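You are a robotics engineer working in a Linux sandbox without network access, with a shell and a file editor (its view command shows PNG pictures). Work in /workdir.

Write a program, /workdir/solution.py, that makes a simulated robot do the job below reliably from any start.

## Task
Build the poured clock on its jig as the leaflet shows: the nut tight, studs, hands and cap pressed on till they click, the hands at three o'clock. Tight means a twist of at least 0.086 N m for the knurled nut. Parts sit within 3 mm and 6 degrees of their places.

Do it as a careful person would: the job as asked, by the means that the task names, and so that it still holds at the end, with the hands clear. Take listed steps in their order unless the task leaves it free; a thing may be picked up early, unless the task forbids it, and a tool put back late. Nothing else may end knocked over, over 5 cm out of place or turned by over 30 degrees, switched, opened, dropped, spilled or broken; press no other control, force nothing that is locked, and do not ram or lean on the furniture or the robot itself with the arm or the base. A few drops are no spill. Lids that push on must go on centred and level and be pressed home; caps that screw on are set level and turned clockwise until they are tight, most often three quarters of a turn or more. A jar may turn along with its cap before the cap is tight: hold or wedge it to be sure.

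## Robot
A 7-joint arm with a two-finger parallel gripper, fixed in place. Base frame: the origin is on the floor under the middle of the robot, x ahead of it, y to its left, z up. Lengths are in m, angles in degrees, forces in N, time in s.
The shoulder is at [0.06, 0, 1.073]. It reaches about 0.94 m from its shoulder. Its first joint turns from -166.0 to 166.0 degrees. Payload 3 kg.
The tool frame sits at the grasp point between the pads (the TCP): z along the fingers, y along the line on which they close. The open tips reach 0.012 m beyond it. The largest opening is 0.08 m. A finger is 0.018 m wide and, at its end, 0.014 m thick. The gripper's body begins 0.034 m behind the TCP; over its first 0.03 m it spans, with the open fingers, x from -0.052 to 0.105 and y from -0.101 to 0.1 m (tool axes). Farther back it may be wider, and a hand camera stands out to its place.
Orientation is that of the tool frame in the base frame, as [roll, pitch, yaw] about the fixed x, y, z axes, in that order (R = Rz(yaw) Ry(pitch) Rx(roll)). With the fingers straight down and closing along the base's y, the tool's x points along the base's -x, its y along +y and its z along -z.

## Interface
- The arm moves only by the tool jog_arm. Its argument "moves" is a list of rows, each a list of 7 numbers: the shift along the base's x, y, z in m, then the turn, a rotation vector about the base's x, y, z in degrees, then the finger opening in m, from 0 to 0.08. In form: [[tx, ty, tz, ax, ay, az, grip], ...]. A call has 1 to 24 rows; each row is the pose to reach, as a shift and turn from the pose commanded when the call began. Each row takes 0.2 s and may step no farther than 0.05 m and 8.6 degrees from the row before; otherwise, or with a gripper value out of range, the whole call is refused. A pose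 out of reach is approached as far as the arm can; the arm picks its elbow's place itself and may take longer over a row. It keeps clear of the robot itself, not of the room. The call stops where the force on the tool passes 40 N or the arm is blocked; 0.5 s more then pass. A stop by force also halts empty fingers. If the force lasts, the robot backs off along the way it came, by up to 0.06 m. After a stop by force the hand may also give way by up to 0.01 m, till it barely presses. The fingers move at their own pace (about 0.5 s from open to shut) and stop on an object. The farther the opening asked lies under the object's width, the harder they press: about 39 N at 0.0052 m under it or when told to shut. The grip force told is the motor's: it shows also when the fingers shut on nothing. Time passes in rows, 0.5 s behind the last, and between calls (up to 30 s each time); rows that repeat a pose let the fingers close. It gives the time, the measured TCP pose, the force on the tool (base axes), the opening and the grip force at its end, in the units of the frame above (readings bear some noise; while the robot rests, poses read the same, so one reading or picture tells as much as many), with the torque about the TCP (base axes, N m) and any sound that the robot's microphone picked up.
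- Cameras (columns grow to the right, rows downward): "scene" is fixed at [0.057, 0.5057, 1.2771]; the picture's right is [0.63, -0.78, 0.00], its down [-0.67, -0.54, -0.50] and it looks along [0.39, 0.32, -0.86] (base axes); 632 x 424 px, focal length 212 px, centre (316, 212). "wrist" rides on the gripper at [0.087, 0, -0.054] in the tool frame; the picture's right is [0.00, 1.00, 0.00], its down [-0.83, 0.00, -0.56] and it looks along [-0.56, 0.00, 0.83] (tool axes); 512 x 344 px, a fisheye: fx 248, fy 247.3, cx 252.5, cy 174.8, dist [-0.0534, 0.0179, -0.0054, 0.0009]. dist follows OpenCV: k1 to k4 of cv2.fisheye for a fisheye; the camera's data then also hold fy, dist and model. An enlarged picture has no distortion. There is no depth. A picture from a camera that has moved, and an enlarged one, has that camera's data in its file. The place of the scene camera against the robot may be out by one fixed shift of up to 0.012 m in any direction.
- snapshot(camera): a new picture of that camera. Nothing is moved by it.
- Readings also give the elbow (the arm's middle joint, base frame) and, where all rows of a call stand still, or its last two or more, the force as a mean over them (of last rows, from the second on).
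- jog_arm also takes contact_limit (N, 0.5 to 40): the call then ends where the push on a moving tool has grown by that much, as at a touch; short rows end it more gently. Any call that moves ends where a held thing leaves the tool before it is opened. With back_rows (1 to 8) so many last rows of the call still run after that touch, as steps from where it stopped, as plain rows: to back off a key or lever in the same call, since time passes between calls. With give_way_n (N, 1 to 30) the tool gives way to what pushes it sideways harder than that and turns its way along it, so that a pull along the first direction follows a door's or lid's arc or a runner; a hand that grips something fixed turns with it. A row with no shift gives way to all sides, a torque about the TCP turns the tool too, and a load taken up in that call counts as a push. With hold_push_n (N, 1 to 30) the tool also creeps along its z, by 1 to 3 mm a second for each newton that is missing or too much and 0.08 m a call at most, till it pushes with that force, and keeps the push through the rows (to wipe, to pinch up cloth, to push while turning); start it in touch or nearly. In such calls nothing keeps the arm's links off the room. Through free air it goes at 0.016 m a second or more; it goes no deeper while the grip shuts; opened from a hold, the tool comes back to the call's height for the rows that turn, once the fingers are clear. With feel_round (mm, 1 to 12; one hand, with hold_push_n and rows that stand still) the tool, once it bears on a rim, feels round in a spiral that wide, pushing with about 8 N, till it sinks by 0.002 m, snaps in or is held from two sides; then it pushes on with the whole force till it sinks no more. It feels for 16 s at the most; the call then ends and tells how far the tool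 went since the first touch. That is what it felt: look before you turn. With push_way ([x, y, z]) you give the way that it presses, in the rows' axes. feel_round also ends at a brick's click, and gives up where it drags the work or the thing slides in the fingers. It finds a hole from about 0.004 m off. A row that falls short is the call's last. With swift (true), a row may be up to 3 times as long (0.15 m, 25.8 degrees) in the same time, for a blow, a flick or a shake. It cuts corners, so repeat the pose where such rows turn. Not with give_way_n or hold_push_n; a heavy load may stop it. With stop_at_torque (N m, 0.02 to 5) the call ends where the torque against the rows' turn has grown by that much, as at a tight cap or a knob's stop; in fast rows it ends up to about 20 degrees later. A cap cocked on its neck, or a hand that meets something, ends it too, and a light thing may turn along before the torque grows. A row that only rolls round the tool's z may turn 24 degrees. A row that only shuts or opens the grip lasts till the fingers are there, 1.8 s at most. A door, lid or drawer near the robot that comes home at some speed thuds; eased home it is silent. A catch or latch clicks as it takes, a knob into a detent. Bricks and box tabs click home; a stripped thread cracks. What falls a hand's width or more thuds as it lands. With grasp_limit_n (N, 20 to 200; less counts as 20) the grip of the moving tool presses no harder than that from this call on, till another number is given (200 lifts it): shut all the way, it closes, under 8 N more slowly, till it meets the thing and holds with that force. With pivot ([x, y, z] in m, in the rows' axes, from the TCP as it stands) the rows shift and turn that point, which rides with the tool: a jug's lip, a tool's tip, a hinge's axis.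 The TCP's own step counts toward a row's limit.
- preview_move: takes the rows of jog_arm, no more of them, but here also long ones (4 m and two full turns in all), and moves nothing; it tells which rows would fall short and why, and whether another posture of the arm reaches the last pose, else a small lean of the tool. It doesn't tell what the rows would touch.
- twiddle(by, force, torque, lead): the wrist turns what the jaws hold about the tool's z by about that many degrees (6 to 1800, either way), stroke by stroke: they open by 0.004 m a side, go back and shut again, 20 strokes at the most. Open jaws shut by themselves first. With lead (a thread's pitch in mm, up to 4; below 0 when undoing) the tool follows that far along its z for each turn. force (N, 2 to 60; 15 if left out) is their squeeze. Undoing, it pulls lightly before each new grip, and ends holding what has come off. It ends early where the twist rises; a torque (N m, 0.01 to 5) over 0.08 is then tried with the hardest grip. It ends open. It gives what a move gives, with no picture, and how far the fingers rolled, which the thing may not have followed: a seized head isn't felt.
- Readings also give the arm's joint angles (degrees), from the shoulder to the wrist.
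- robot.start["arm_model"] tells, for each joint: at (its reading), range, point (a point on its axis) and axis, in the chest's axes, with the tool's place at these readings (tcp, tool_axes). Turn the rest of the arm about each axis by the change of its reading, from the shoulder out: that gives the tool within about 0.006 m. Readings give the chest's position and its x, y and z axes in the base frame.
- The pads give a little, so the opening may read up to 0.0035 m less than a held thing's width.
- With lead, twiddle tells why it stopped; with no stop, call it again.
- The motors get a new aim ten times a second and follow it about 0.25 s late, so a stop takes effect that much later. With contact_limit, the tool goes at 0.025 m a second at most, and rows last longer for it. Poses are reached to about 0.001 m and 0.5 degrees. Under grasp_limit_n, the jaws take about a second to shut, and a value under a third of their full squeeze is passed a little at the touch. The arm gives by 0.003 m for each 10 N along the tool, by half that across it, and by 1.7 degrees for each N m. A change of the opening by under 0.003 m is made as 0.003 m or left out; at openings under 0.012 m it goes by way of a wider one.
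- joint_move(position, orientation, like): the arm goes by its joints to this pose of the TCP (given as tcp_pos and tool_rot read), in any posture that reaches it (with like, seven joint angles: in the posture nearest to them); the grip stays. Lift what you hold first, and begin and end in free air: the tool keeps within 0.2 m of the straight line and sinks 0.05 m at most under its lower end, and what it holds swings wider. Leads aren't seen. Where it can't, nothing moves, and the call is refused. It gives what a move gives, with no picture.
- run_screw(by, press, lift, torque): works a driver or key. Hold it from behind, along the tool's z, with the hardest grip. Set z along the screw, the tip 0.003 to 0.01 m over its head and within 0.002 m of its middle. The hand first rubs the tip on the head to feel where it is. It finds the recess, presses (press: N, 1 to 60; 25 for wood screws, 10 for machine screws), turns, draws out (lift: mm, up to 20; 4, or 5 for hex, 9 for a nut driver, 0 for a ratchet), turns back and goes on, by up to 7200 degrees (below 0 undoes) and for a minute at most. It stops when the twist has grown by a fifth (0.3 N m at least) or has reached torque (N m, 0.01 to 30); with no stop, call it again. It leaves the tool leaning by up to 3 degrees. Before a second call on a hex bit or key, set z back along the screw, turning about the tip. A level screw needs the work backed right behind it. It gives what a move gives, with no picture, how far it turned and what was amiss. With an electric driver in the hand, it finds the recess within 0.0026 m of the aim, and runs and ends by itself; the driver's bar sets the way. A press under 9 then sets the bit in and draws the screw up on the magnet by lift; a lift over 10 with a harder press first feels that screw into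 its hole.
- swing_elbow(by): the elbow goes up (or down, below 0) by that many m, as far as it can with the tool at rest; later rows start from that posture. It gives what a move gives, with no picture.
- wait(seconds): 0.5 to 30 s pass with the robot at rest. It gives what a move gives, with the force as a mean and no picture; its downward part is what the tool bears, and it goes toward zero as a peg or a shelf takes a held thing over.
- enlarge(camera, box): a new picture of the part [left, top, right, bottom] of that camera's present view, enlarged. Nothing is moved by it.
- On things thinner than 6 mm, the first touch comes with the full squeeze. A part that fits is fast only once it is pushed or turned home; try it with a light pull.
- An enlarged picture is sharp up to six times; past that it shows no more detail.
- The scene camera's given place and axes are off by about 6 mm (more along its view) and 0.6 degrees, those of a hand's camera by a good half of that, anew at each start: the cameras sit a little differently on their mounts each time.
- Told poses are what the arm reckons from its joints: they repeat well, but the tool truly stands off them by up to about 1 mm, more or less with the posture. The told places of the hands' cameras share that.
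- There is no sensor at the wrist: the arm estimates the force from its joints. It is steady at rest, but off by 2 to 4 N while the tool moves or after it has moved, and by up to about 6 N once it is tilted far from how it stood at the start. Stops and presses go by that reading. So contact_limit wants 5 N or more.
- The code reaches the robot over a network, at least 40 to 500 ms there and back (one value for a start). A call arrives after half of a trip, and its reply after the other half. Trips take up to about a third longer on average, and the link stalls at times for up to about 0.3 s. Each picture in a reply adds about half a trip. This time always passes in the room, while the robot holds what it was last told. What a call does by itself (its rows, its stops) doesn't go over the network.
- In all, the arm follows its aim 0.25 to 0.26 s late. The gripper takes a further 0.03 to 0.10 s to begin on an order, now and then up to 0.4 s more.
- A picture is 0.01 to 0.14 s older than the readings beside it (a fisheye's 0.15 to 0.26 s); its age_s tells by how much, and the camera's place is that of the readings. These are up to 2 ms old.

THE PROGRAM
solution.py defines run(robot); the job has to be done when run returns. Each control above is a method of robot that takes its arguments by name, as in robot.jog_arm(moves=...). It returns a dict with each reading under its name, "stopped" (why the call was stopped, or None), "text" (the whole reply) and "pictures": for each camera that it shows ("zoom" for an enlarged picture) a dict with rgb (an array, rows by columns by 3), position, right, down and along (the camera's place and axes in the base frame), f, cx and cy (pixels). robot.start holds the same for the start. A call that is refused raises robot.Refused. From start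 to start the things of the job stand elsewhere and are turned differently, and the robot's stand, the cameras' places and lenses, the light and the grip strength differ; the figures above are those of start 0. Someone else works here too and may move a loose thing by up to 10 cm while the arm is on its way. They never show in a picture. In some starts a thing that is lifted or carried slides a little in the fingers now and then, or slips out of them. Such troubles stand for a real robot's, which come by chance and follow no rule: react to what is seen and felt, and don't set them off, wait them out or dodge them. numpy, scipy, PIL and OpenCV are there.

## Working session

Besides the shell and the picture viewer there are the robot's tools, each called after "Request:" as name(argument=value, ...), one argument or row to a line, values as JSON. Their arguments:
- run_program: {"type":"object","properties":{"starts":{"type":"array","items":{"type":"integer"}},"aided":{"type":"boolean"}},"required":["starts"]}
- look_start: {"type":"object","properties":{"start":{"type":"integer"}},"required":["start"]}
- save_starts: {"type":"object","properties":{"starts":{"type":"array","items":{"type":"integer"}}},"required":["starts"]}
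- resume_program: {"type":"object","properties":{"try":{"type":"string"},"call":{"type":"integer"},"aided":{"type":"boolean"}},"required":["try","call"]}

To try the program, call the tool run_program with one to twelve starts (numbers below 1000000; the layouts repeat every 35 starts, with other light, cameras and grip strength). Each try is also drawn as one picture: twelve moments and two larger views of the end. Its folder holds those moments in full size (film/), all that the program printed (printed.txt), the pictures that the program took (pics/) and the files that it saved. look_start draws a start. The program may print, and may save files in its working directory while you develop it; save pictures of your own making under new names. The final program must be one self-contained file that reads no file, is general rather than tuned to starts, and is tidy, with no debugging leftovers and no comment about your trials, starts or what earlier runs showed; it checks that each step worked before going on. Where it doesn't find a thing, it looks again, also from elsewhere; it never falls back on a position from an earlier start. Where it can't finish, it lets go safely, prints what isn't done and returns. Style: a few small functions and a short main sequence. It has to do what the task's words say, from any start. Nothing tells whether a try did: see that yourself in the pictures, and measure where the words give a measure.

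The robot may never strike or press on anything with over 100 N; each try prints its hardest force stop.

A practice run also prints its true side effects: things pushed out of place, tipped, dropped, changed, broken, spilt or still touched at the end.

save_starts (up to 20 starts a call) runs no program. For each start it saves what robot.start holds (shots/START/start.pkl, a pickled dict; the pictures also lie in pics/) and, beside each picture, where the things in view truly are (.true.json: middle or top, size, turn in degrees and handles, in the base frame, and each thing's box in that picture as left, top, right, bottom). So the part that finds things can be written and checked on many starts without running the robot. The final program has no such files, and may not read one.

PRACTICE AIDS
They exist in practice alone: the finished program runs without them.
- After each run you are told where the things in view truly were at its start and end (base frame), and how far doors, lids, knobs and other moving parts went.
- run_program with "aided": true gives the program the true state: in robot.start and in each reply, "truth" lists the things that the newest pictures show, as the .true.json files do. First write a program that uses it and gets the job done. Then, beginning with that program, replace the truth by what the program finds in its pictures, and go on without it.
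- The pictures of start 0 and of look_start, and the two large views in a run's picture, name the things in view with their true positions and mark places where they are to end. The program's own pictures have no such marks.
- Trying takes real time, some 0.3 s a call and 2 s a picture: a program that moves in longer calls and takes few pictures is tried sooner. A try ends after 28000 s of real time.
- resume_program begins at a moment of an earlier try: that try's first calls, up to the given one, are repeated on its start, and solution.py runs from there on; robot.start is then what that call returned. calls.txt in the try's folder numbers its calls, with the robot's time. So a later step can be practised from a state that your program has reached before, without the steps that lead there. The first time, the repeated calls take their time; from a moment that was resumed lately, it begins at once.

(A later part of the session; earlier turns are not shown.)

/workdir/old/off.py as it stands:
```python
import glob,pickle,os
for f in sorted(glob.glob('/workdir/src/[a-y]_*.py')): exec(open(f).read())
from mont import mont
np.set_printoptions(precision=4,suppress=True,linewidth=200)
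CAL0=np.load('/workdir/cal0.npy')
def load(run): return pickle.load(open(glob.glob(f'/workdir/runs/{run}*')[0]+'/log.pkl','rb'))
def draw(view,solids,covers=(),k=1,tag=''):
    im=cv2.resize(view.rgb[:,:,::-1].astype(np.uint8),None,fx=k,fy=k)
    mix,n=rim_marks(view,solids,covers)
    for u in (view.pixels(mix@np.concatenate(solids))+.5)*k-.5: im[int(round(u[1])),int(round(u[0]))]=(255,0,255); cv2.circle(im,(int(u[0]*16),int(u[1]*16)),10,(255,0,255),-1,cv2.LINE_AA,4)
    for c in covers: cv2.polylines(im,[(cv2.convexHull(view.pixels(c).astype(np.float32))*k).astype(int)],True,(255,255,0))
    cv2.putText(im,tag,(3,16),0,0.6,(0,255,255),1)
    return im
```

```bash
cd /workdir && cat src/c_kit.py && cat src/e_handle.py
```

```text
# ---------------------------------------------------------------- the kit

def disc(radius, *heights, at=(0.0, 0.0)):
    """Corners of a disc, or with two heights of a cylinder."""
    return np.concatenate([radius * unit(np.arange(0, 360, 10.0)) + [*at, z] for z in heights])


def block(xs, ys, zs):
    return np.array(list(product(xs, ys, zs)))


def all_round(step, axes=np.eye(3)):
    return [turned(0, 0, yaw) @ axes for yaw in range(0, 360, step)]


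def grips(width, tips=-0.0015, turns=range(0, 360, 15), x=0.0):
    """Ways to grip a part: the tool's yaw, the width between the pads, and where the fingertips go."""
    return [(turn, width, np.array([x, 0, tips])) for turn in turns]


def kind(name, colour, solids, holes=(), margin=0.003, postures=(np.eye(3),), **traits):
    """A kind of thing, made of convex solids. A part's origin is the middle of where it is gripped.

    squeeze: the opening asked to hold it; seat: its origin's height once it is fitted; snug: how far over
    its seat it first bears when it has found its way in; tipped: by how much it has fallen over;
    rights_itself: if it leans, the closing pads set it upright."""
    corners = np.concatenate(solids)
    traits = {'squeeze': 0.0, 'snug': 0.002, 'tipped': 0, 'rights_itself': False, **traits}
    return Record(name=name, colour=colour, solids=solids, holes=holes, margin=margin, postures=postures,
                  corners=corners, size=np.linalg.norm(corners, axis=1).max(), top=corners[:, 2].max(),
                  bottom=corners[:, 2].min(), width=np.ptp(corners[:, 1]), **traits)


def fallen(upright, tipped):
    """The kind tipped over by so many degrees, with its foot toward x."""
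    solids = [solid @ turned(0, tipped, 0) for solid in upright.solids]
    corners, ways = np.concatenate(solids), []
    for turn in range(0, 360, 15):
        across, along = unit(turn + 90.0), unit(float(turn))
        low, high = np.percentile(corners @ across, (0, 100))
        tips = (low + high) / 2 * across + 0.002 * along[0] * along + (corners[:, 2].min() + 0.002) * UP
        ways.append((turn, high - low, tips))
    return kind(upright.name, upright.colour, solids, postures=all_round(10), tipped=tipped,
                grips=ways + grips(0.009, 0.0032, (90, 270)) * (tipped == 90),
                foot=upright.bottom * turned(0, tipped, 0)[2])


def on_its_head(upright):
    return kind(upright.name, upright.colour, [solid * [1, 1, -1] for solid in upright.solids],
                grips=upright.grips, tipped=180, foot=np.array([upright.width / 2, 0, 0]))


def ring(name, colour, width, thickness, tips, **traits):
    return kind(name, colour, [disc(width / 2, -thickness / 2, thickness / 2)], [disc(0.0042, 0)],
                grips=grips(width, tips), **traits)


def stud(name, colour, width, plain):
    """plain: how little the brightness varies over its top."""
    head = np.concatenate([disc(width / 2, -0.0045, 0.0037), disc(width / 2 - 0.0008, 0.0045)])
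    peg = np.concatenate([disc(0.0025, -0.0045, -0.0097), disc(0.0015, -0.0115)])
    return kind(name, colour, [head, peg], grips=grips(width), seat=0.7895, snug=0.0059, plain=plain, rights_itself=True)


def hand(name, length, bore, seat):
    widths = (0.006, 0.003), (0.72 * length, 0.0045), (length, 0.0004)
    blade = np.concatenate([block([x], (-y, y), (-0.001, 0.001)) for x, y in widths])
    ways = [way for width, x in ((0.014, 0), (0.009, 0.02), (0.009, 0.03)) for way in grips(width, -0.0025, (0, 180), x)]
    return kind(name, WHITE, [disc(0.007, -0.003, 0.003), blade], [disc(bore / 2, 0)], postures=all_round(6),
                grips=ways, seat=seat, snug=0.005)


RACK_TOP, PLATE_TOP, NEST_TOP, REST_TOP = 0.754, 0.758, 0.763, 0.772
CASE_TOP, FACE_TOP, SPINDLE_TOP = 0.774, 0.785, 0.816
WALLS = [block(xs, ys, (-0.005, 0)) for xs, ys in (
    ((-0.034, 0.034), (-0.034, -0.029)), ((-0.034, -0.029), (-0.034, 0.034)), ((0.029, 0.034), (-0.034, 0.034)),
    ((-0.034, -0.0095), (0.029, 0.034)), ((0.0095, 0.034), (0.029, 0.034)))]
POSTS = [disc(radius, -0.005, top, at=(side * x, y)) for side in (-1, 1) for radius, top, x, y in (
    (0.006, 0.0125, 0.031, 0.0664), (0.006, 0.0125, 0.0707, 0.019), (0.006, 0.0125, 0.046, -0.046), (0.004, 0.025, 0.0288, -0.081))]
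POSTS.append(disc(0.006, -0.005, 0.0125, at=(0, -0.08)))
NEST = kind('nest', BLACK, WALLS + POSTS, margin=0.006, postures=all_round(3))
PLATE = kind('jig', WOOD_ON_TABLE, [block((-0.085, 0.085), (-0.095, 0.095), [0])], margin=0.03, postures=all_round(15)[:12])
LEAFLET_FOOT = kind('leaflet', NOT_TABLE, [block((-0.12, 0.12), (0, 0.01), [0])], margin=0.01)
RACK_HOLE = kind('hole', DARK, [disc(0.0032, 0)], margin=0.004)

HOURS = 0.06 * unit(90 - 30.0 * np.arange(13))
HALVES = [np.concatenate([disc(0.0625, -0.008, 0, at=(x, 0.0292)), block([0], [-0.1034], (-0.008, 0))]) for x in (-0.0442, 0.0442)]
FACE = kind('face', BLACK, HALVES, margin=0.015, postures=all_round(5))
RINGS = kind('face', CREAM, [disc(0.0046, 0) + mark for mark in HOURS[1:]], [disc(0.0027, 0) + mark for mark in HOURS[1:]])
RING = kind('ring', CREAM, [disc(0.0046, 0)])

CASE = np.concatenate([block((-0.028, 0.028), (-0.0265, 0.0265), (-0.0163, -0.0033)),
                       block((-0.0265, 0.0265), (-0.028, 0.028), (-0.0163, -0.0033)),
                       block((-0.0265, 0.0265), (-0.0265, 0.0265), (-0.0178, -0.0018))])
MOVEMENT = kind('movement', BLACK, [CASE], margin=0.006, postures=all_round(6)[:15], grips=grips(0.008, 0.003), seat=0.7754)
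SPINDLE = kind('spindle', BRIGHT, [disc(0.004, 0.013, 0.020), disc(0.00275, 0.020, 0.0295), disc(0.0017, 0.0295, 0.042)])
TAB_HOLE = kind('tab', UNLIKE_OUTSIDE, [disc(0.004, -0.0152, at=(0, 0.0402))])
RUBBER = ring('rubber washer', SOOT, 0.028, 0.003, tips=-0.003, squeeze=0.024, seat=0.7755)
BRASS = ring('brass washer', GOLD, 0.020, 0.0016, tips=-0.0023, squeeze=0.0165, seat=0.7858)
NUT = ring('nut', GOLD, 0.0218, 0.008, tips=-0.003, seat=0.7903)
GOLD_STUD = stud('gold stud', GOLD, 0.015, 0.045)
WHITE_STUD = stud('white stud', WHITE, 0.012, 0.024)
WHITE_STUDS = kind('studs', WHITE, [WHITE_STUD.solids[0] + HOURS[hour] for hour in range(12) if hour % 3])
HOUR_HAND = hand('hour hand', 0.040, 0.0055, 0.7992)
MINUTE_HAND = hand('minute hand', 0.054, 0.0034, 0.8065)
CAP = kind('cap', GOLD, [np.concatenate([disc(0.006, -0.0045, 0.0045), disc(0.002, 0.0063)])],
           grips=grips(0.012, -0.002), seat=0.815, snug=0.004, rights_itself=True)
FALLEN = [fallen(GOLD_STUD, 90), fallen(GOLD_STUD, 50), fallen(WHITE_STUD, 90), fallen(WHITE_STUD, 57), fallen(CAP, 90)]
PARTS = [MOVEMENT, RUBBER, BRASS, NUT, GOLD_STUD, WHITE_STUD, HOUR_HAND, MINUTE_HAND, CAP, *FALLEN]


# ---------------------------------------------------------------- taking and placing

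PLAY = 0.008


def awkwardness(tool, opening, obstacles):
    """How badly a pose of the tool suits the room round it and the arm."""
    near = obstacles[(flat(obstacles - tool.pos) < 0.2) & (obstacles[:, 2] > tool.pos[2] - TIPS - 0.0005)]
    room = clearances(tool, opening, near)
    crowding = np.maximum(0.005 - room, 0).sum() + 3 * np.maximum(-room, 0).sum()
    lowness = max(0.765 - (tool @ [[0.112, 0, -0.042], [0, -0.102, -0.035], [0, 0.102, -0.035]])[:, 2].min(), 0)
    twist = wrist_turn(tool)
    return 1000 * (crowding + 5 * lowness + max(overreach(tool), 0)) + 3 * (twist / 135) ** 8 + abs(twist + 60) / 200


def choose_grip(bench, part, goals):
    """The tool's pose in the part's frame, and the width there, that suit best where it lies and at one of its goals."""
    obstacles, options = np.concatenate([bench.arm.obstacles(), clutter(bench, part)]), []
    obstacles = obstacles[flat(obstacles - part.pose.pos) < 0.2]
    for (turn, width, tips), pitch in product(part.kind.grips, (0, -8, 8, -16, 16)):
        middle = Pose(tips, tool_axes(turn, pitch)) @ Pose([0, 0, -TIPS])
        later = min(awkwardness(goal @ middle, 0, obstacles[:0]) for goal in goals[::3])
        roll = np.degrees(np.arcsin((part.pose @ middle).axes[2, 1]))
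        if part.kind.rights_itself:
            middle = Pose(tips, tool_axes(turn, pitch, roll)) @ Pose([0, 0, -TIPS])
        askew = abs(pitch) / 8 + abs(roll) / (4 if part.kind.rights_itself else 1) + 100 * tips[2]
        askew += 150 * flat(tips) + 300 * abs(width - part.kind.width)
        for shift in (0, -0.005, 0.005):
            grip = middle @ Pose([shift, 0, 0])
            dip = max(tips[2] - 0.001 - (grip @ [[-0.009, 0, TIPS], [0.009, 0, TIPS]])[:, 2].min(), 0)
            cost = awkwardness(part.pose @ (grip + dip * UP), width + PLAY, obstacles) + 300 * abs(shift) + 1000 * dip
            options.append((cost + later + askew, grip + dip * UP, width))
    return min(options, key=lambda option: option[0])[1:]


def safe_height(bench, tool):
    """The least height at which the tool in this pose, and the held part, clear what stands on the table."""
    points, kind, part = bench.arm.obstacles(), bench.held.kind, tool @ bench.held.hold
    under = points[flat(points - part.pos) < kind.size + 0.015, 2].max(initial=REST_TOP)
    tool += (under + 0.008 - (part @ kind.corners)[:, 2].min()) * UP
    while not bench.arm.is_clear(tool, bench.held.width):
        tool += 0.005 * UP
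    return tool.pos[2]


def ferry(bench, goal):
    """Carries the held part gently and no higher than need be, and ends in this pose of the tool."""
    arm = bench.arm
    poses = [arm.aim] + path(arm.aim, goal, 0.015, True)
    rows = np.arange(len(poses))
    ramps = 0.015 * np.maximum(np.abs(rows - rows[:, None]) - 1, 0)
    heights = np.max([safe_height(bench, pose) for pose in poses] - ramps, axis=1)
    poses = [Pose(at_height(pose.pos, z), pose.axes) for pose, z in zip(poses, heights)]
    arm.go(path(arm.aim, poses[0], 0.02) + poses[1:] + path(poses[-1], goal, 0.01), arm.grip)


def grasp(bench, part, grip, width):
    """Grips a part after a last look at it."""
    arm, kind = bench.arm, part.kind
    arm.travel(part.pose @ grip @ Pose([0, 0, -0.045]), width + PLAY)
    view = bench.eye.zoom(part.pose.pos, kind.size + 0.008)
    pose, _ = fit([*part.views, view], kind, part.pose, SPREAD, (0.0015, 0.0008))
    if fit([view], kind, pose, SPREAD / 4, [0.001])[1] < 0.3 and not bench.way_out(pose.pos).any():
        raise Trouble('it is no longer where it was')
    pose = Pose(pose.pos, turned(0, 0, pose.yaw - part.pose.yaw) @ part.pose.axes)
    if arm.sink(pose @ grip) > max(0.004 if kind.tipped else 0.0025, 0.0015 - (grip @ [0, 0, TIPS])[2]):
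        reach = (width + PLAY) / 2 + 0.007
        arm.things[tuple(arm.pose.pos)] = arm.pose @ block((-0.005, 0.005), (-reach, reach), [TIPS])
        raise Trouble('the fingers met something')
    arm.follow([(arm.aim, max(width - 0.0005, kind.squeeze + 0.0035))] + [(arm.aim, kind.squeeze)] * 3)
    hold = arm.pose.inverse() @ pose
    squared = turned(-np.degrees(np.arcsin(hold.axes[1, 2])), 0, 0) @ hold.axes
    bench.held = Record(kind=kind, width=width, hold=Pose(hold.pos * [1, 0, 1], squared), home=arm.aim)


def take(bench, part, grip, width):
    arm, way = bench.arm, bench.way_out(part.pose.pos)
    grasp(bench, part, grip, width)
    if way.any():
        arm.move(arm.aim + 0.015 * way + 0.003 * UP, step=0.004)
    arm.rise(safe_height(bench, arm.aim))
    check_grip(bench)


def is_held(bench):
    arm, width, kind = bench.arm, bench.held.width, bench.held.kind
    least = max(min(width, kind.width) - 0.0045, kind.squeeze + 0.0007)
    return least < arm.opening < width + 0.002 and 'left the tool' not in str(arm.reply['stopped'])


def check_grip(bench):
    if not is_held(bench):
        raise Trouble('it is not in the fingers')


def take_aim(bench, goal, place, lean):
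    """Finds how the part sits in the fingers now, and where the place's mark is; gives the tool's pose for the goal.

    lean: by about how much the part may have tipped in the fingers."""
    held, tool = bench.held, bench.arm.pose
    check_grip(bench)
    view = bench.eye.zoom(tool @ held.hold.pos - 0.008 * UP, held.kind.size + 0.016)
    pose, quality = fit([view], held.kind, view.tool @ held.hold, [0.0006, 0.0006, 0.002, lean, lean, 3],
                        (0.003, 0.003, 0.001, 0.0006))
    if quality > 0.4:
        held.hold = view.tool.inverse() @ pose
    if place.mark:
        mark, quality = fit([view], place.mark, Pose(at_height(goal.pos, place.rim)), [0.002, 0.002, 0, 0, 0, 0])
        goal = Pose(at_height(mark.pos, goal.pos[2]), goal.axes) if quality > 0.6 else goal
    return goal @ held.hold.inverse()


def destination(goals, rim, snug, mark=None):
    """Where a part goes: its possible poses, the height that it has to pass, and what shows at that height."""
    return Record(goals=goals, rim=rim, snug=snug, mark=mark)


def lower(bench, place):
    """Lowers the held part into the handiest goal; gives the tool's pose for that goal."""
    arm, held = bench.arm, bench.held
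    goal = min(place.goals, key=lambda goal: awkwardness(goal @ held.hold.inverse(), held.width + PLAY, arm.obstacles()))
    over = (place.rim + 0.003 - (goal @ held.kind.corners)[:, 2].min()) * UP
    ferry(bench, goal @ held.hold.inverse() + over + 0.012 * UP)
    for attempt, lean in enumerate((1.5, 3 if place.mark else 6, 6, 6)):
        tool = take_aim(bench, goal, place, lean)
        arm.move(tool + over, step=0.005, rest=1)
        arm.settle()
        if arm.sink(tool, 6) < place.snug:
            return tool
        if attempt or not place.mark:
            arm.follow([(arm.aim, arm.grip)] * 3, hold_push_n=9, feel_round=2 + attempt / 2, push_way=[0, 0, -1])
            tool = Pose(at_height(arm.pose.pos, tool.pos[2]), tool.axes)
            if arm.pose.pos[2] < tool.pos[2] or arm.sink(tool, 6) < place.snug:
                return tool
        arm.rise(tool.pos[2] + over[2] + 0.012)
    raise Trouble('it did not find its way in')


def release(bench):
    bench.arm.set_grip(bench.held.width + PLAY)
    bench.held = None


def carry(bench, part, place):
    """Takes a part and lowers it into a place, still held."""
    take(bench, part, *choose_grip(bench, part, place.goals))
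    return lower(bench, place)


def stand_up(bench, part):
    """Lays a part in the open. If it has fallen over, the tipped hand then takes it and is tipped back.

    A stud goes into the rack, but one that stands on its head is only laid on its side. Gives where the part is put."""
    spot, heading = open_spot(bench), bench.jig.yaw + 75
    racked = part.kind.tipped < 180 and 'stud' in part.kind.name
    foot = free_rack_hole(bench) - 0.005 * UP if racked else spot
    carry(bench, part, destination([level(spot - part.kind.bottom * UP, heading)], TABLE, 0.02))
    release(bench)
    laid = examine(bench, part.kind, spot + 0.015 * UP)
    if laid and laid.kind.tipped == part.kind.tipped == 180:
        laid.pose = level(laid.pose.pos, heading)
    elif not laid or laid.kind.tipped % 180 == 0 or part.kind.tipped == 180 or abs(wrap(laid.pose.yaw - heading)) > 35:
        return spot + 0.015 * UP
    kind, heel = laid.kind, -0.002 if laid.kind.tipped == 180 else -0.0045
    take(bench, laid, Pose([heel, 0, kind.bottom], tool_axes(180, 47)) @ Pose([0.009, 0, -TIPS]), kind.width)
    goal = level(foot, bench.jig.yaw - 90) @ Pose([0.0007, 0, 0], turned(0, min(kind.tipped, 73), 0)) @ Pose(-kind.foot)
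    lower(bench, destination([goal], foot[2] + 0.005, 0.003 if racked else 0.02))
    release(bench)
    return at_height(foot, 0.755)


def is_hemmed_in(bench, part, place):
    """Tells whether the part can only be taken far from its middle."""
    return flat(choose_grip(bench, part, place.goals)[0].pos) > 0.012


def put_in(bench, kind, place):
    """Finds a part of this kind and lowers it into its place, still held."""
    part = find(bench, kind, place.goals[0].pos)
    for _ in range(3):
        if part and (part.kind.tipped or is_hemmed_in(bench, part, place)):
            part = examine(bench, kind, stand_up(bench, part))
    if not part or part.kind.tipped:
        raise Trouble('it did not stay upright')
    return carry(bench, part, place)


def clicked(arm):
    return arm.heard.rfind('snap') > arm.heard.rfind('pop')


def press(arm, tool):
    """Presses ever harder toward this pose of the tool until something snaps or slides, then eases off."""
    for depth in np.arange(1, 7) * 0.003:
        if clicked(arm) or arm.reply['force'][2] > 26 or arm.pose.pos[2] < tool.pos[2] - 0.0015:
            break
        arm.move(tool + -depth * UP, step=0.0012, contact_limit=32)
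    arm.move(Pose(at_height(tool.pos, arm.pose.pos[2]), tool.axes))
    return clicked(arm)


def touch(bench, point, opening, force=6):
    """Sets the fingertips, this far apart, down on what lies under a point; gives how far over the point that is."""
    arm = bench.arm
    tool = within_reach(Pose(point + (TIPS + bench.sag) * UP, tool_axes(attitude(arm.aim)[2])), point)
    arm.move(raised(arm.aim, tool.pos[2] + 0.014))
    arm.move(raised(tool, arm.aim.pos[2]))
    arm.set_grip(opening)
    arm.sink(tool + -0.004 * UP, force)
    return arm.pose.pos[2] - tool.pos[2]


def let_go(bench):
    """Puts back what is still in the fingers, notes where the work was left, and lifts the hand clear."""
    arm = bench.arm
    if bench.held and is_held(bench):
        with suppress(Trouble):
            ferry(bench, bench.held.home + 0.02 * UP)
            arm.sink(bench.held.home)
    bench.held, bench.left_at = None, arm.pose.pos
    arm.set_grip(min(max(arm.opening + PLAY, 0.02), 0.08))
    arm.rise()


def persist(bench, step, *details):
    """Does a step, and after trouble does it again from its start."""
    bench.left_at, bench.arm.heard = None, ''
    for _ in range(5):
        try:
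            return step(bench, *details)
        except Trouble as trouble:
            print(f'{step.__name__}: {trouble}')
            let_go(bench)
    raise Trouble(f'{step.__name__} failed again and again')
```

```bash
cd /workdir && cat src/f_steps.py
```

```text
# ---------------------------------------------------------------- the steps

def any_turn(point):
    return [Pose(point, axes) for axes in all_round(15)]


def look_round(bench):
    """Finds the jig and the leaflet, and sets the camera right."""
    find_jig(bench)
    for spot in SPOTS:
        bench.survey(spot)
    find_leaflet(bench)
    calibrate(bench)
    measure_jig(bench)
    for _, movement in max((bench.sightings(spot, MOVEMENT)[:1] for spot in SPOTS), key=lambda found: [score for score, _ in found]):
        bench.arm.things['movement'] = movement @ np.concatenate([grid((-0.03, 0.03), (-0.03, 0.03), 0.002, 0.006).reshape(-1, 3), disc(0.008, 0.043)])


def spindle_in_nest(bench):
    """Where the spindle stands, if the movement is down in the nest; else None."""
    top = bench.jig + CASE_TOP * UP
    views = bench.stereo(top.pos + 0.025 * UP, 0.03)
    spindle, quality = fit(views, SPINDLE, top, [0.002, 0.002, 0.003, 0.01, 0.01, 0.01], (0.002, 0.001, 0.0006))
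    return spindle if quality > 0.4 and spindle.apart(top)[0] < 0.003 else None


def seat_movement(bench):
    """Its top then tells by how much the fingertips stand lower here than the arm reckons."""
    bench.arm.things.pop('movement', None)
    spindle = bench.left_at is not None and spindle_in_nest(bench)
    if not spindle:
        put_in(bench, MOVEMENT, destination([bench.jig + MOVEMENT.seat * UP], NEST_TOP, MOVEMENT.snug))
        release(bench)
        spindle = spindle_in_nest(bench)
    sag = touch(bench, at_height(spindle.pos, CASE_TOP), 0.016) if spindle else np.inf
    if abs(sag) > 0.003:
        raise Trouble('it is not down in the nest')
    bench.spindle, bench.sag = at_height(spindle.pos, 0), sag
    bench.arm.things['spindle'] = bench.spindle + disc(0.002, SPINDLE_TOP)
    bench.fitted.append(bench.spindle)


def stud_in_the_way(bench):
    """A loose stud that the face would cover or hem in, or None."""
    for spot in SPOTS[0], SPOTS[3]:
        bench.survey(spot)
        seen = [(score, kind, pose.pos) for kind in (GOLD_STUD, WHITE_STUD) for score, pose in bench.sightings(spot, kind)]
        for score, kind, point in sorted(seen, key=lambda sighting: -sighting[0]):
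            distance = flat(point - bench.spindle)
            if score > 0.56 and 0.03 < distance < 0.16 and not (distance > 0.11 and on_wood(bench.surveys[spot], point)):
                part = examine(bench, kind, point)
                if part:
                    return part


def clear_studs(bench):
    for _ in range(12):
        part = stud_in_the_way(bench)
        if not part:
            return
        if part.kind.tipped:
            stand_up(bench, part)
        else:
            carry(bench, part, destination(any_turn(free_rack_hole(bench) + 0.005 * UP), RACK_TOP, 0.003))
            release(bench)


def washer_is_on(bench, kind):
    return abs(touch(bench, at_height(bench.spindle, kind.seat + kind.top), 0.012)) < 0.001


def put_washer(bench, kind):
    """A washer that left the fingers over the spindle may have fallen into its place."""
    if bench.left_at is not None and flat(bench.left_at - bench.spindle) < 0.02 and washer_is_on(bench, kind):
        return
    put_in(bench, kind, destination(any_turn(at_height(bench.spindle, kind.seat + 0.003)), SPINDLE_TOP, kind.snug))
    release(bench)
    if not washer_is_on(bench, kind):
        raise Trouble('it does not lie on its seat')


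def scoop(face, lift, slope, opening):
    """The tool on its side, its lower finger under the face's tip, which it has tipped up by lift degrees."""
    edge = face @ ([0, 0.04, -0.008] - turned(-lift, 0, 0) @ [0, 0.131, 0])
    return Pose(edge, tool_axes(face.yaw + 180, 0, 90 - slope)) @ Pose([0, -opening / 2, 0.008])


def guide(arm, steps, trail):
    """Follows steps and adds them to a trail; where the hand is held up, it goes back along the whole trail."""
    trail += steps
    if not arm.follow(steps):
        here = np.argmin([pose.apart(arm.pose)[0] for pose, _ in trail])
        arm.follow([(pose, arm.grip) for pose in path(arm.aim, trail[here][0], 0.005)] + trail[here::-1])
        raise Trouble('the hand was held up')


def take_face(bench):
    """Slips a finger under the face's tip, tips it up on its rest and pinches it; gives the hand's trail."""
    arm, face, trail = bench.arm, find_face(bench), []
    face = ring_pose([bench.look(face.pos, 0.075, height=0.2, lean=5, pitch=15)], face)
    face = level(at_height(face.pos, REST_TOP + 0.008), face.yaw)
    under = scoop(face, 0, 48, 0.05) + -0.0015 * UP
    before = under + -0.045 * face.axes[:, 1]
    aside = max(wrap(face.yaw + 150 - bearing(before.pos - SHOULDER)), 0)
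    arm.travel(Pose(before.pos + 0.12 * UP, tool_axes(face.yaw + 180 - aside, 0, 55)), 0.05)
    if not (arm.move(before + 0.1 * UP) and arm.move(before, step=0.005, contact_limit=8)):
        raise Trouble('the hand met something')
    guide(arm, [(pose, 0.05) for pose in path(before, under, 0.005) + [under] * 2], trail)
    tipping = [*np.linspace((0, 48, 0.05), (8, 42, 0.04), 9), *np.linspace((8, 42, 0.04), (12, 37, 0.028), 7)]
    guide(arm, [(scoop(face, *state), state[2]) for state in tipping] + [(scoop(face, 12, 37, 0.02), 0.0)] * 6, trail)
    guide(arm, [(scoop(face, *state), 0.0) for state in np.linspace((12, 37, 0.02), (22, 25, 0.009), 11)], trail)
    lifted = Pose(at_height(arm.aim.pos, 0.875), tool_axes(face.yaw + 180, 0, 80))
    guide(arm, [(pose, 0.0) for pose in path(arm.aim, lifted, 0.008) + [lifted]], trail)
    if arm.opening < 0.003:
        raise Trouble('it is not in the fingers')
    return trail


def face_in_hand(bench):
    """The pose of the face's middle in the tool's frame, from its outline seen edge on."""
    views = [bench.eye.enlarge(box) for box in ([192, 0, 312, 110], [192, 220, 312, 340])]
    middle = Pose([0, 0.083, 0])
    outline = kind('face', BLACK, [middle @ np.concatenate(HALVES) + 0.004 * UP])
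    pinch, quality = fit(views, outline, views[0].tool @ Pose(axes=turned(90, 0, 0)),
                         [0.002, 0.004, 0.001, 1, 1, 5], (0.006, 0.003, 0.001, 0.0006))
    return views[0].tool.inverse() @ pinch @ middle


def lay_face(bench):
    """Threads the face onto the spindle, sloping as the hand needs it, and lets its tip down by opening."""
    def tool(z, slope):
        return Pose(at_height(bench.spindle, z), jig.axes @ turned(-slope, 0, 0)) @ hold.inverse()

    arm, jig, hold = bench.arm, bench.jig, Pose([0, 0, 0.083], turned(90, 0, 0))
    trail = take_face(bench)
    guide(arm, [(pose, 0.0) for pose in path(arm.aim, tool(0.846, 10), 0.02) + [tool(0.846, 10)]], trail)
    hold = face_in_hand(bench)
    guide(arm, [(pose, 0.0) for pose in path(arm.aim, tool(0.828, 10), 0.005) + [tool(0.828, 10)]], trail)
    threading = [*np.linspace((0.828, 10), (0.824, 10), 4), *np.linspace((0.824, 10), (0.8065, 16), 14)]
    guide(arm, [(tool(*state), 0.0) for state in threading], trail)
    arm.follow([(arm.aim, opening) for opening in (0.012, 0.012, 0.016, 0.02, 0.02, *np.linspace(0.024, 0.06, 10), 0.06)])
    arm.follow([(pose, 0.08) for pose in path(arm.aim, arm.aim + -0.045 * jig.axes[:, 1], 0.004)])
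    arm.rise(0.92)
    arm.things['face'] = face_points(level(at_height(bench.spindle, FACE_TOP), jig.yaw))


def measure_face(bench):
    goal = level(at_height(bench.spindle, FACE_TOP), bench.jig.yaw)
    face = ring_pose([bench.look(goal.pos, 0.07, turn=turn) for turn in (0, 90)], goal)
    if flat(face.pos - goal.pos) > 0.003 or face.apart(goal)[1] > 6 or face.tilt() > 1.2:
        raise Trouble('the face does not lie on the jig as it should')
    bench.face = level(at_height(face.pos, 0), face.yaw)


def seat_face(bench):
    """Presses the face down over the bush with a fingertip on either side of the spindle."""
    arm, top = bench.arm, at_height(bench.spindle, FACE_TOP)
    arm.travel(Pose(top + 0.05 * UP, tool_axes(bench.jig.yaw + 180)), 0.016)
    for width in (2, 3, 4):
        if touch(bench, top, 0.016, 10) < 0.001:
            break
        arm.follow([(arm.aim, arm.grip)] * 3, hold_push_n=12, feel_round=width, push_way=[0, 0, -1])
    measure_face(bench)


def twiddle(bench, by, torque):
    """Turns the nut from a centred grip; tells whether it met this twist."""
    arm = bench.arm
    arm.move(Pose(at_height(bench.spindle, 0.8015), tool_axes(attitude(arm.aim)[2])), step=0.003, rest=1)
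    reply = arm.robot.twiddle(by=by, force=15, lead=1.25, torque=torque)
    arm.read(reply)
    arm.aim, arm.grip, arm.rests = arm.pose, NUT.width + 0.012, 0
    arm.set_grip(arm.grip)
    arm.unwind()
    return 'twist' in str(reply['stopped'])


def start_nut(bench):
    seat = at_height(bench.spindle, NUT.seat)
    put_in(bench, NUT, destination(any_turn(seat + 0.0075 * UP), SPINDLE_TOP, NUT.snug))
    release(bench)


def find_nut(bench):
    """The nut's middle, once it is down on the washer."""
    seat = Pose(at_height(bench.spindle, NUT.seat))
    nut, quality = fit(bench.stereo(seat.pos, 0.025), NUT, seat, SPREAD)
    if quality < 0.4 or nut.pos[2] > NUT.seat + 0.002:
        raise Trouble('the nut is not down')
    return nut.pos


def tighten_nut(bench):
    bench.arm.travel(Pose(at_height(bench.spindle, 0.83), tool_axes(bearing(bench.spindle - SHOULDER) + 45)), 0.032)
    bench.arm.unwind()
    if not all(any(twiddle(bench, by, torque) for _ in range(5)) for by, torque in ((720, 0.12), (90, 0.2), (90, 0.2))):
        raise Trouble('it does not get tight')
    find_nut(bench)


def press_home(bench, tool):
    """Presses the held part on till it clicks; if the grip is too weak for that, the fingertips do it."""
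    arm, kind = bench.arm, bench.held.kind
    top = tool @ bench.held.hold.pos + kind.top * UP
    press(arm, tool)
    release(bench)
    if not clicked(arm):
        height = touch(bench, top, 0.007 if kind.holes else 0.0)
        if height > kind.snug or not (press(arm, arm.aim + -height * UP) or touch(bench, top, arm.grip) < 0.0009):
            raise Trouble(f'the {kind.name} does not click')


def set_stud(bench, hour):
    kind = WHITE_STUD if hour % 3 else GOLD_STUD
    seat = bench.face @ HOURS[hour] + kind.seat * UP
    press_home(bench, put_in(bench, kind, destination(any_turn(seat), FACE_TOP, kind.snug, RING)))
    bench.arm.things[hour] = seat + disc(kind.width / 2, kind.top)[::3]
    bench.fitted.append(seat)


def measure_dial(bench):
    """The work has some play in the jig, so the spindle and the hours are found anew."""
    bench.spindle = at_height(find_nut(bench), 0)
    guess = level(at_height(bench.spindle, WHITE_STUD.seat), bench.face.yaw)
    studs, quality = fit([bench.look(guess.pos, 0.07)], WHITE_STUDS, guess, SPREAD, (0.004, 0.002, 0.001, 0.0006))
    if quality < 0.4:
        raise Trouble('the studs do not show where they should')
    bench.face = level(bench.spindle, studs.yaw)


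def on_spindle(bench, kind, goal):
    """The part that sits on the spindle about as its goal has it, or None."""
    views, turns = bench.stereo(goal.pos, kind.size + 0.015), [0] if kind is CAP else range(-40, 41, 5)
    fits = [fit(views, kind, goal.nudged([0, 0, z, 0, 0, turn]), SPREAD) for z, turn in product((0, 0.005), turns)]
    pose, quality = best(fits)
    if quality > 0.55 and flat(pose.pos - goal.pos) < 0.003:
        return Record(kind=kind, pose=level(pose.pos, pose.yaw), views=views)


def check_seat(bench, kind, goal):
    part = on_spindle(bench, kind, goal)
    if not part or part.pose.apart(goal)[0] > 0.003 or part.pose.apart(goal)[1] > 6:
        raise Trouble(f'the {kind.name} does not sit as it should')
    bench.face = level(at_height(part.pose.pos, 0), bench.face.yaw)


def point_hand(bench, part, goal):
    """Grips a hand that sits loose on the spindle and turns it to its hour; gives the tool's pose for its seat."""
    arm, ways = bench.arm, [Pose((TIPS - 0.0025) * UP, tool_axes(turn)) for turn in (0, 180)]
    grasp(bench, part, min(ways, key=lambda grip: abs(wrist_turn(goal @ grip))), part.kind.width)
    check_grip(bench)
    hub = arm.aim @ bench.held.hold.pos
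    arm.move(Pose(hub, goal.axes) @ bench.held.hold.inverse(), rest=1)
    return arm.aim + (goal.pos[2] - hub[2]) * UP


def set_hand(bench, kind, hour):
    """A hand that has clicked no longer turns, so it is first laid on loose and looked at."""
    goal = bench.face @ level(kind.seat * UP, bearing(HOURS[hour]))
    part = bench.left_at is not None and on_spindle(bench, kind, goal)
    if not part and not clicked(bench.arm):
        put_in(bench, kind, destination([goal], SPINDLE_TOP, kind.snug))
        release(bench)
        part = on_spindle(bench, kind, goal)
    if part and not clicked(bench.arm):
        press_home(bench, point_hand(bench, part, goal))
    check_seat(bench, kind, goal)


def set_cap(bench):
    goal = bench.face + CAP.seat * UP
    if not clicked(bench.arm):
        press_home(bench, put_in(bench, CAP, destination(any_turn(goal.pos), SPINDLE_TOP, CAP.snug)))
    check_seat(bench, CAP, goal)


STEPS = [('the look round', look_round),
         ('the movement', seat_movement),
         ('clearing the jig', clear_studs),
         ('the rubber washer', put_washer, RUBBER),
         ('the face', lay_face),
         ('seating the face', seat_face),
         ('the brass washer', put_washer, BRASS),
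         ('the nut', start_nut),
         ('tightening the nut', tighten_nut),
         ('finding the holes', measure_face),
         *[(f'the stud at {hour}', set_stud, hour) for hour in (12, 3, 6, 9, 1, 2, 4, 5, 7, 8, 10, 11)],
         ('finding the spindle', measure_dial),
         ('the hour hand', set_hand, HOUR_HAND, 3),
         ('the minute hand', set_hand, MINUTE_HAND, 12),
         ('the cap', set_cap)]


def run(robot):
    bench = Bench(robot)
    for done, (name, *step) in enumerate(STEPS):
        try:
            persist(bench, *step)
        except (Trouble, robot.Refused) as trouble:
            print(f'Stopped at {name}: {trouble}. Not done:', ', '.join(left[0] for left in STEPS[done:]))
            break
    with suppress(Trouble, robot.Refused):
        let_go(bench)
        bench.arm.rise(0.95)
```

```bash
cd /workdir && cat src/d_find.py
```

```text
# ---------------------------------------------------------------- looking for things

SPOTS = [(0.0, 0.06), (0.27, 0.06), (0.27, -0.12), (0.0, -0.12), (-0.25, -0.12), (-0.25, 0.04)]
SPREAD = np.array([0.002, 0.002, 0.003, 1.5, 1.5, 4.0])
LOOSE = np.array([0.003, 0.003, 0.005, 20.0, 20.0, 6.0])


class Bench:
    """The arm and its camera, with what is known of the work."""

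    def __init__(self, robot):
        self.arm = Arm(robot)
        self.eye = Eye(self.arm)
        self.jig = self.spindle = self.face = self.held = self.left_at = None
        self.surveys, self.fitted, self.sag = {}, [], 0.0

    def look(self, point, radius, height=0.15, lean=20, pitch=0, side=0.0, turn=0):
        """A picture of a point's surroundings, seen from this high and lean degrees off the vertical."""
        yaw = self.jig.yaw + 90 + turn
        sight = UP - np.tan(np.radians(lean)) * unit(yaw) + side / height * unit(yaw - 90)
        axes = tool_axes(yaw, pitch)
        for rise in np.arange(height, height + 0.2, 0.01):
            tool = within_reach(Pose(point + rise * sight - axes @ self.eye.mount.pos, axes), point)
            if self.arm.is_clear(tool):
                break
        self.arm.travel(tool)
        return self.eye.zoom(point, radius)

    def way_out(self, point):
        """The level direction away from the face, for a point that lies low by its edge; else zeros."""
        face = self.arm.things.get('face', UP[None])
        near = face[(flat(face - point) < 0.025) & (face[:, 2] > point[2] + 0.012)]
        return unit(bearing(point - near.mean(axis=0))) if len(near) else np.zeros(3)

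    def stereo(self, point, radius):
        """Two pictures of a point, from a side where the face does not hide it."""
        way = self.way_out(point)
        turn = np.clip(wrap(bearing(way) - self.jig.yaw + 35) + 55, -80, 190) if way.any() else 0
        return [self.look(point, radius, side=side, turn=turn) for side in (-0.04, 0.04)]

    def survey(self, spot):
        self.surveys[spot] = self.look(self.jig @ [*spot, 0.755], 0.2, height=0.36, lean=3, pitch=20)
        self.arm.straighten()

    def is_loose(self, point):
        return all(flat(point - place) > 0.01 for place in self.fitted)

    def sightings(self, spot, kind, z=0.755):
        """(score, pose) of what looks like a loose thing of this kind in the last survey from a spot."""
        view, middle, found = self.surveys[spot], self.jig @ [*spot, z], []
        face, leaflet = (self.arm.things.get(name, UP[None]) for name in ('face', 'leaflet'))
        painted = view.pixels(face), view.pixels(leaflet)
        for score, pose in matches([view], kind, middle, 0.22, max(kind.margin / 3, kind.size / 27), kind.postures):
            on_face, on_leaflet = (flat(pixels - view.pixels(pose.pos)).min() < 8 for pixels in painted)
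            if on_face and kind is not FACE:
                ray = view.camera.pos - pose.pos
                score, pose = 0.85 * score, pose + ray * (face[0, 2] + kind.top - z) / ray[2]
            if np.abs((pose.pos - middle) @ self.jig.axes).max() < 0.165 and not on_leaflet and self.is_loose(pose.pos):
                found.append((score, pose))
        return sorted(found, key=lambda sighting: -sighting[0])

    def search(self, kind, z=0.755):
        """Yields what may be the kind. It looks anew from each spot, the most promising first."""
        def promise(spot):
            return max([score for score, _ in self.sightings(spot, kind, z)], default=0)

        tried = []
        for least in (0.55, 0.25):
            for spot in sorted(self.surveys, key=promise, reverse=True):
                with suppress(Trouble):
                    self.survey(spot)
                for score, pose in self.sightings(spot, kind, z)[:4]:
                    if score > least and all(np.linalg.norm(pose.pos - place) > 0.008 for place in tried):
                        tried.append(pose.pos)
                        yield pose


def find_jig(bench):
    """Takes the jig from the scene camera's picture, then its nest from close by."""
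    for attempt in range(3):
        scene = bench.arm.robot.snapshot(camera='scene')['pictures']['scene']
        plates = matches([View(scene, camera_pose(scene))], PLATE, at_height(SHOULDER, PLATE_TOP), 0.85, 0.006, PLATE.postures)
        for _, plate in plates[attempt:attempt + 1]:
            bench.jig = level(plate.pos, bearing(plate.pos - SHOULDER) - 105)
            view = bench.look(plate.pos, 0.18, height=0.34, lean=3, pitch=20)
            for score, nest in matches([view], NEST, at_height(plate.pos, NEST_TOP), 0.09, 0.002, NEST.postures)[:1]:
                if score > 0.3:
                    return place_jig(bench, nest)
    raise Trouble('the jig was not found')


def place_jig(bench, nest):
    bench.jig = level(at_height(nest.pos, 0), nest.yaw)
    plate = grid((-0.085, 0.085), (-0.1, 0.09), PLATE_TOP, 0.006).reshape(-1, 3)
    lugs = grid((-0.105, 0.105), (-0.016, 0.006), TABLE + 0.007, 0.005).reshape(-1, 3)
    bench.arm.things['jig'] = bench.jig @ np.concatenate([plate, lugs, np.concatenate(POSTS)[::3] + NEST_TOP * UP])


def measure_jig(bench):
    guess = bench.jig + NEST_TOP * UP
    views = [bench.look(guess.pos, 0.1, height=0.22, lean=5, pitch=20, turn=turn) for turn in (0, 90)]
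    nest, quality = best([fit(views, NEST, guess + shift, [0.004, 0.004, 0.0005, 0.01, 0.01, 2], (0.005, 0.003, 0.001, 0.0006))
                          for shift in around(0, 0.008, 0.004).reshape(-1, 3)])
    if quality < 0.5:
        raise Trouble('the nest does not show where it should')
    place_jig(bench, nest)


def find_leaflet(bench):
    """The leaflet leans back from a foot line behind the jig, and ends where the table shows again."""
    postures = [turned(0, 0, bench.jig.yaw + yaw) for yaw in range(-14, 15)]
    feet = matches([bench.surveys[SPOTS[0]]], LEAFLET_FOOT, bench.jig @ [0, 0.19, TABLE], 0.055, 0.002, postures)
    foot, ends = feet[0][1] if feet else bench.jig @ Pose([0, 0.15, TABLE]), []
    for side in (-1, 1):
        strip = grid((0, 0.4), (0.006, 0.014), 0.014, 0.004) * [side, 1, 1]
        shares = np.max([NOT_TABLE.share(*view.tones(foot @ strip)).mean(axis=0) for view in bench.surveys.values()], axis=0)
        ends.append(strip[0, np.argmax(shares < 0.5) - 1, 0])
    slope = grid(ends, (0, 0.2), 0, 0.008).reshape(-1, 3)
    bench.arm.things['leaflet'] = foot @ (slope + slope[:, 1:2] / 0.72 * UP)


def face_points(face):
    points = grid((-0.11, 0.11), (-0.11, 0.1), 0, 0.005).reshape(-1, 3)
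    hulls = [cv2.convexHull(half[:, :2].astype(np.float32)) for half in HALVES]
    top = [p for p in points if any(cv2.pointPolygonTest(hull, tuple(p[:2]), True) > -0.001 for hull in hulls)]
    return face @ np.concatenate([top, *HALVES])


def ring_pose(views, guess):
    """The face's pose by the white rings round its twelve holes."""
    postures = [turned(0, 0, guess.yaw + yaw) for yaw in (-3, -1.5, 0, 1.5, 3)]
    for _, rough in matches(views, RINGS, guess.pos, 0.015, 0.001, postures, np.arange(-3, 4) * 0.003)[:1]:
        pose, quality = fit(views, RINGS, rough, [0.002, 0.002, 0.003, 1, 1, 1], (0.0015, 0.0008, 0.0005))
        if quality > 0.6:
            return pose
    raise Trouble('the face does not show where it should')


def find_face(bench):
    """The face on its rest, by its outline."""
    for rough in bench.search(FACE, REST_TOP + 0.008):
        view = bench.look(rough.pos, 0.13, height=0.26, lean=5, pitch=20)
        for _, rough in matches([view], FACE, rough.pos, 0.03, 0.003, FACE.postures)[:1]:
            face, quality = fit([view], FACE, rough, [0.005, 0.005, 0.004, 0.01, 0.01, 4], (0.006, 0.003, 0.0015))
            if quality > 0.25:
                face = level(at_height(face.pos, REST_TOP + 0.008), face.yaw)
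                bench.arm.things['face'] = face_points(face)
                return face
    raise Trouble('the face was not found')


def calibrate(bench):
    """Finds how the camera truly sits on the hand, from the face's rings seen from all sides."""
    face, eye = find_face(bench), bench.eye
    views = [bench.look(face.pos, 0.075, *stand) for stand in (
        (0.16, 20, 0, 0, -60), (0.21, 0, 20, 0, 0), (0.15, 20, 0, -0.06, 0), (0.15, 20, 0, 0.06, 0), (0.14, 25, 0, 0, 60), (0.17, 20, 0, 0, 140))]
    seen = [view.pixels(ring_pose([view], face) @ HOURS) for view in views]

    def gaps(v):
        mount, marks = eye.told.nudged(v[:6]), face.nudged([v[6], v[7], 0, 0, 0, v[8]]) @ HOURS
        errors = [(lens(view.picture, (view.tool @ mount).inverse() @ marks) - uv) / view.picture['f'] for view, uv in zip(views, seen)]
        return np.concatenate([np.ravel(errors), v[:3] / 10, v[3:6] / 1000])

    solved = least_squares(gaps, np.zeros(9), x_scale=[0.001] * 3 + [0.3] * 3 + [0.001, 0.001, 1])
    if np.std(solved.fun) > 0.003:
        raise Trouble('the face moved between the pictures')
    eye.mount = eye.told.nudged(solved.x[:6])


def tab_side(views, movement):
    """The movement's pose with its y axis toward the tab."""
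    poses = [movement @ Pose(axes=axes) for axes in all_round(90)]
    return max(poses, key=lambda pose: fit(views, TAB_HOLE, pose, [0.001, 0.001, 0.002, 0.01, 0.01, 0.01], (0.0015, 0.0008))[1])


def best_fit(views, kind, rough):
    """The pose near a rough one that suits the pictures best; one that leans has to suit them clearly better."""
    pose, quality = fit(views, kind, rough, SPREAD)
    fits = [(level(pose.pos, pose.yaw), quality)]
    if quality < 0.85 and not kind.tipped:
        for lean in (0, 0), (25, 0), (-25, 0), (0, 25), (0, -25):
            pose, quality = fit(views, kind, rough.nudged([0, 0, 0, *lean, 0]), LOOSE, np.linspace(0.005, 0.0006, 6))
            fits.append((pose, quality - 0.15))
    return best(fits)


def stands_on_its_head(stud):
    """Tells it from the stud's height, or from the peg that shows where its plain top should be."""
    tops = [view.tones(around(stud.pose @ [0, 0, stud.kind.top], 0.003, 0.0003))[2] for view in stud.views]
    roughness = min(np.std(top - ndimage.gaussian_filter(top, 4)) for top in tops)
    return stud.pose.tilt() < 15 and (stud.pose.pos[2] < TABLE + 0.0075 or roughness > stud.kind.plain)


def examine(bench, kind, point):
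    """The part that stands or lies near a point, if it is more like this kind than like any other."""
    views, parts = bench.stereo(point, kind.size + 0.025), []
    for shape in [shape for shape in PARTS if shape.colour is kind.colour]:
        step = max(shape.margin / 5, shape.size / 35)
        roughs = [rough for _, rough in matches(views, shape, point, 0.015, step, shape.postures, np.arange(-4, 7) * 0.004)]
        for rough in [rough for rough in roughs if bench.is_loose(rough.pos) or flat(rough.pos - point) < 0.004][:1]:
            pose, quality = best_fit(views, shape, rough)
            pose = tab_side(views, pose) if kind is MOVEMENT else pose
            parts.append(Record(kind=shape, pose=pose, views=views, quality=quality - 0.04 * bool(shape.tipped)))
    part = max(parts, key=lambda part: part.quality, default=None)
    if not part or part.quality < 0.55 or part.kind.name != kind.name:
        return None
    if hasattr(part.kind, 'plain') and stands_on_its_head(part):
        part.kind, part.pose = on_its_head(part.kind), level(part.pose.pos - 0.0008 * UP)
    return part


def find(bench, kind, goal):
    """A loose part of this kind. After trouble it may be at its goal, or near where the hand left it."""
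    left_at, bench.left_at = bench.left_at, None
    first = []
    if left_at is not None:
        bench.survey(tuple((bench.jig.inverse() @ left_at)[:2]))
        first = [Pose(goal)] if flat(left_at - goal) < 0.02 else []
    for sighting in chain(first, bench.search(kind)):
        with suppress(Trouble):
            part = examine(bench, kind, sighting.pos)
            if part:
                return part
    raise Trouble(f'no {kind.name} was found')


def on_wood(view, point):
    return WOOD.share(*view.tones(point + disc(0.012, 0)[None])).mean() > 0.6


def free_rack_hole(bench):
    """An empty hole in the rack, one toward its front if it may be."""
    for middle in (0.2, -0.03), (0.2, -0.09), (0.2, 0.05):
        view = bench.look(bench.jig @ [*middle, RACK_TOP], 0.14, height=0.25, lean=3, pitch=20)
        holes = matches([view], RACK_HOLE, bench.jig @ [*middle, RACK_TOP], 0.12, 0.001, RACK_HOLE.postures)
        places = [bench.jig.inverse() @ hole.pos for score, hole in holes if score > 0.42 and on_wood(view, hole.pos)]
        for place in sorted([place for place in places if 0.125 < place[0] < 0.28], key=lambda place: place[1]):
            guess = Pose(bench.jig @ place)
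            hole, quality = fit(bench.stereo(guess.pos, 0.02), RACK_HOLE, guess, [0.002, 0.002, 0.001, 0.01, 0.01, 0.01])
            if quality > 0.55 and abs(hole.pos[2] - RACK_TOP) < 0.002:
                return at_height(hole.pos, RACK_TOP)
    raise Trouble('the rack shows no free hole')


def open_spot(bench):
    """A place on the table in front of the jig where no part lies."""
    spots = [bench.jig @ [x, -0.175, TABLE] for x in (0, -0.05, 0.05, -0.1)]
    view = bench.look(spots[0], 0.13, height=0.25, lean=3, pitch=20)
    tones = [view.tones(around(spot, 0.03, 0.002)) for spot in spots]
    return spots[np.argmin([round(50 * (GOLD.share(*there) + WHITE.share(*there)).mean()) for there in tones])]


def clutter(bench, part):
    """Points on the wood and the other parts that the pictures show beside a part; the jig's flat lugs are none."""
    points = []
    for z, colours in ((RACK_TOP, [WOOD]), (part.pose.pos[2] + 0.003, [GOLD, WHITE])):
        plane = around(at_height(part.pose.pos, z), 0.035, 0.0015)
        taken = np.min([sum(colour.share(*view.tones(plane)) for colour in colours) for view in part.views], axis=0) > 0.6
        lugs = np.all(np.abs((bench.jig.inverse() @ plane)[..., :2] + [0, 0.005]) < [0.11, 0.016], axis=-1)
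        points += list(plane[ndimage.binary_opening(taken) & ~lugs])
    for view, solid in product(part.views, part.kind.solids):
        hull = cv2.convexHull(view.pixels(part.pose @ solid).astype(np.float32))
        points = [p for p in points if cv2.pointPolygonTest(hull, tuple(view.pixels(p)), True) < -5]
    return np.reshape(points, (-1, 3))
```

```bash
cd /workdir && ls runs | tail -15; ls runs/039_start36 runs/039_start36/film; cat sv.py; python3 sv.py 4 380 039_start36:194,195,199,212,213,214,215,216,228,229,237,238
```

```text
038_start29
038_start30
038_start31
039_start22
039_start23
039_start32
039_start33
039_start34
039_start35
039_start36
039_start44
039_start56
039_start59
039_start61
039_start62
runs/039_start36:
calls.txt
film
film.png
fits.pkl
log.txt
pics
printed.txt
solution.py
states.pkl
views.pkl

runs/039_start36/film:
00_0s.png
01_45s.png
02_93s.png
03_149s.png
04_215s.png
05_342s.png
06_535s.png
07_806s.png
08_944s.png
09_1164s.png
10_1362s.png
11_1678s.png
# sv.py cols size RUN:n,n,n RUN:n-n ...
import sys
exec(open('/workdir/off.py').read())
ims=[]
for a in sys.argv[3:]:
    r,ns=a.split(':'); R=Run(r)
    for x in ns.split(','):
        lo,_,hi=x.partition('-')
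        ims+=[R.pic(n) for n in range(int(lo),int(hi or lo)+1)]
sheet(ims,int(sys.argv[1]),int(sys.argv[2]))
```

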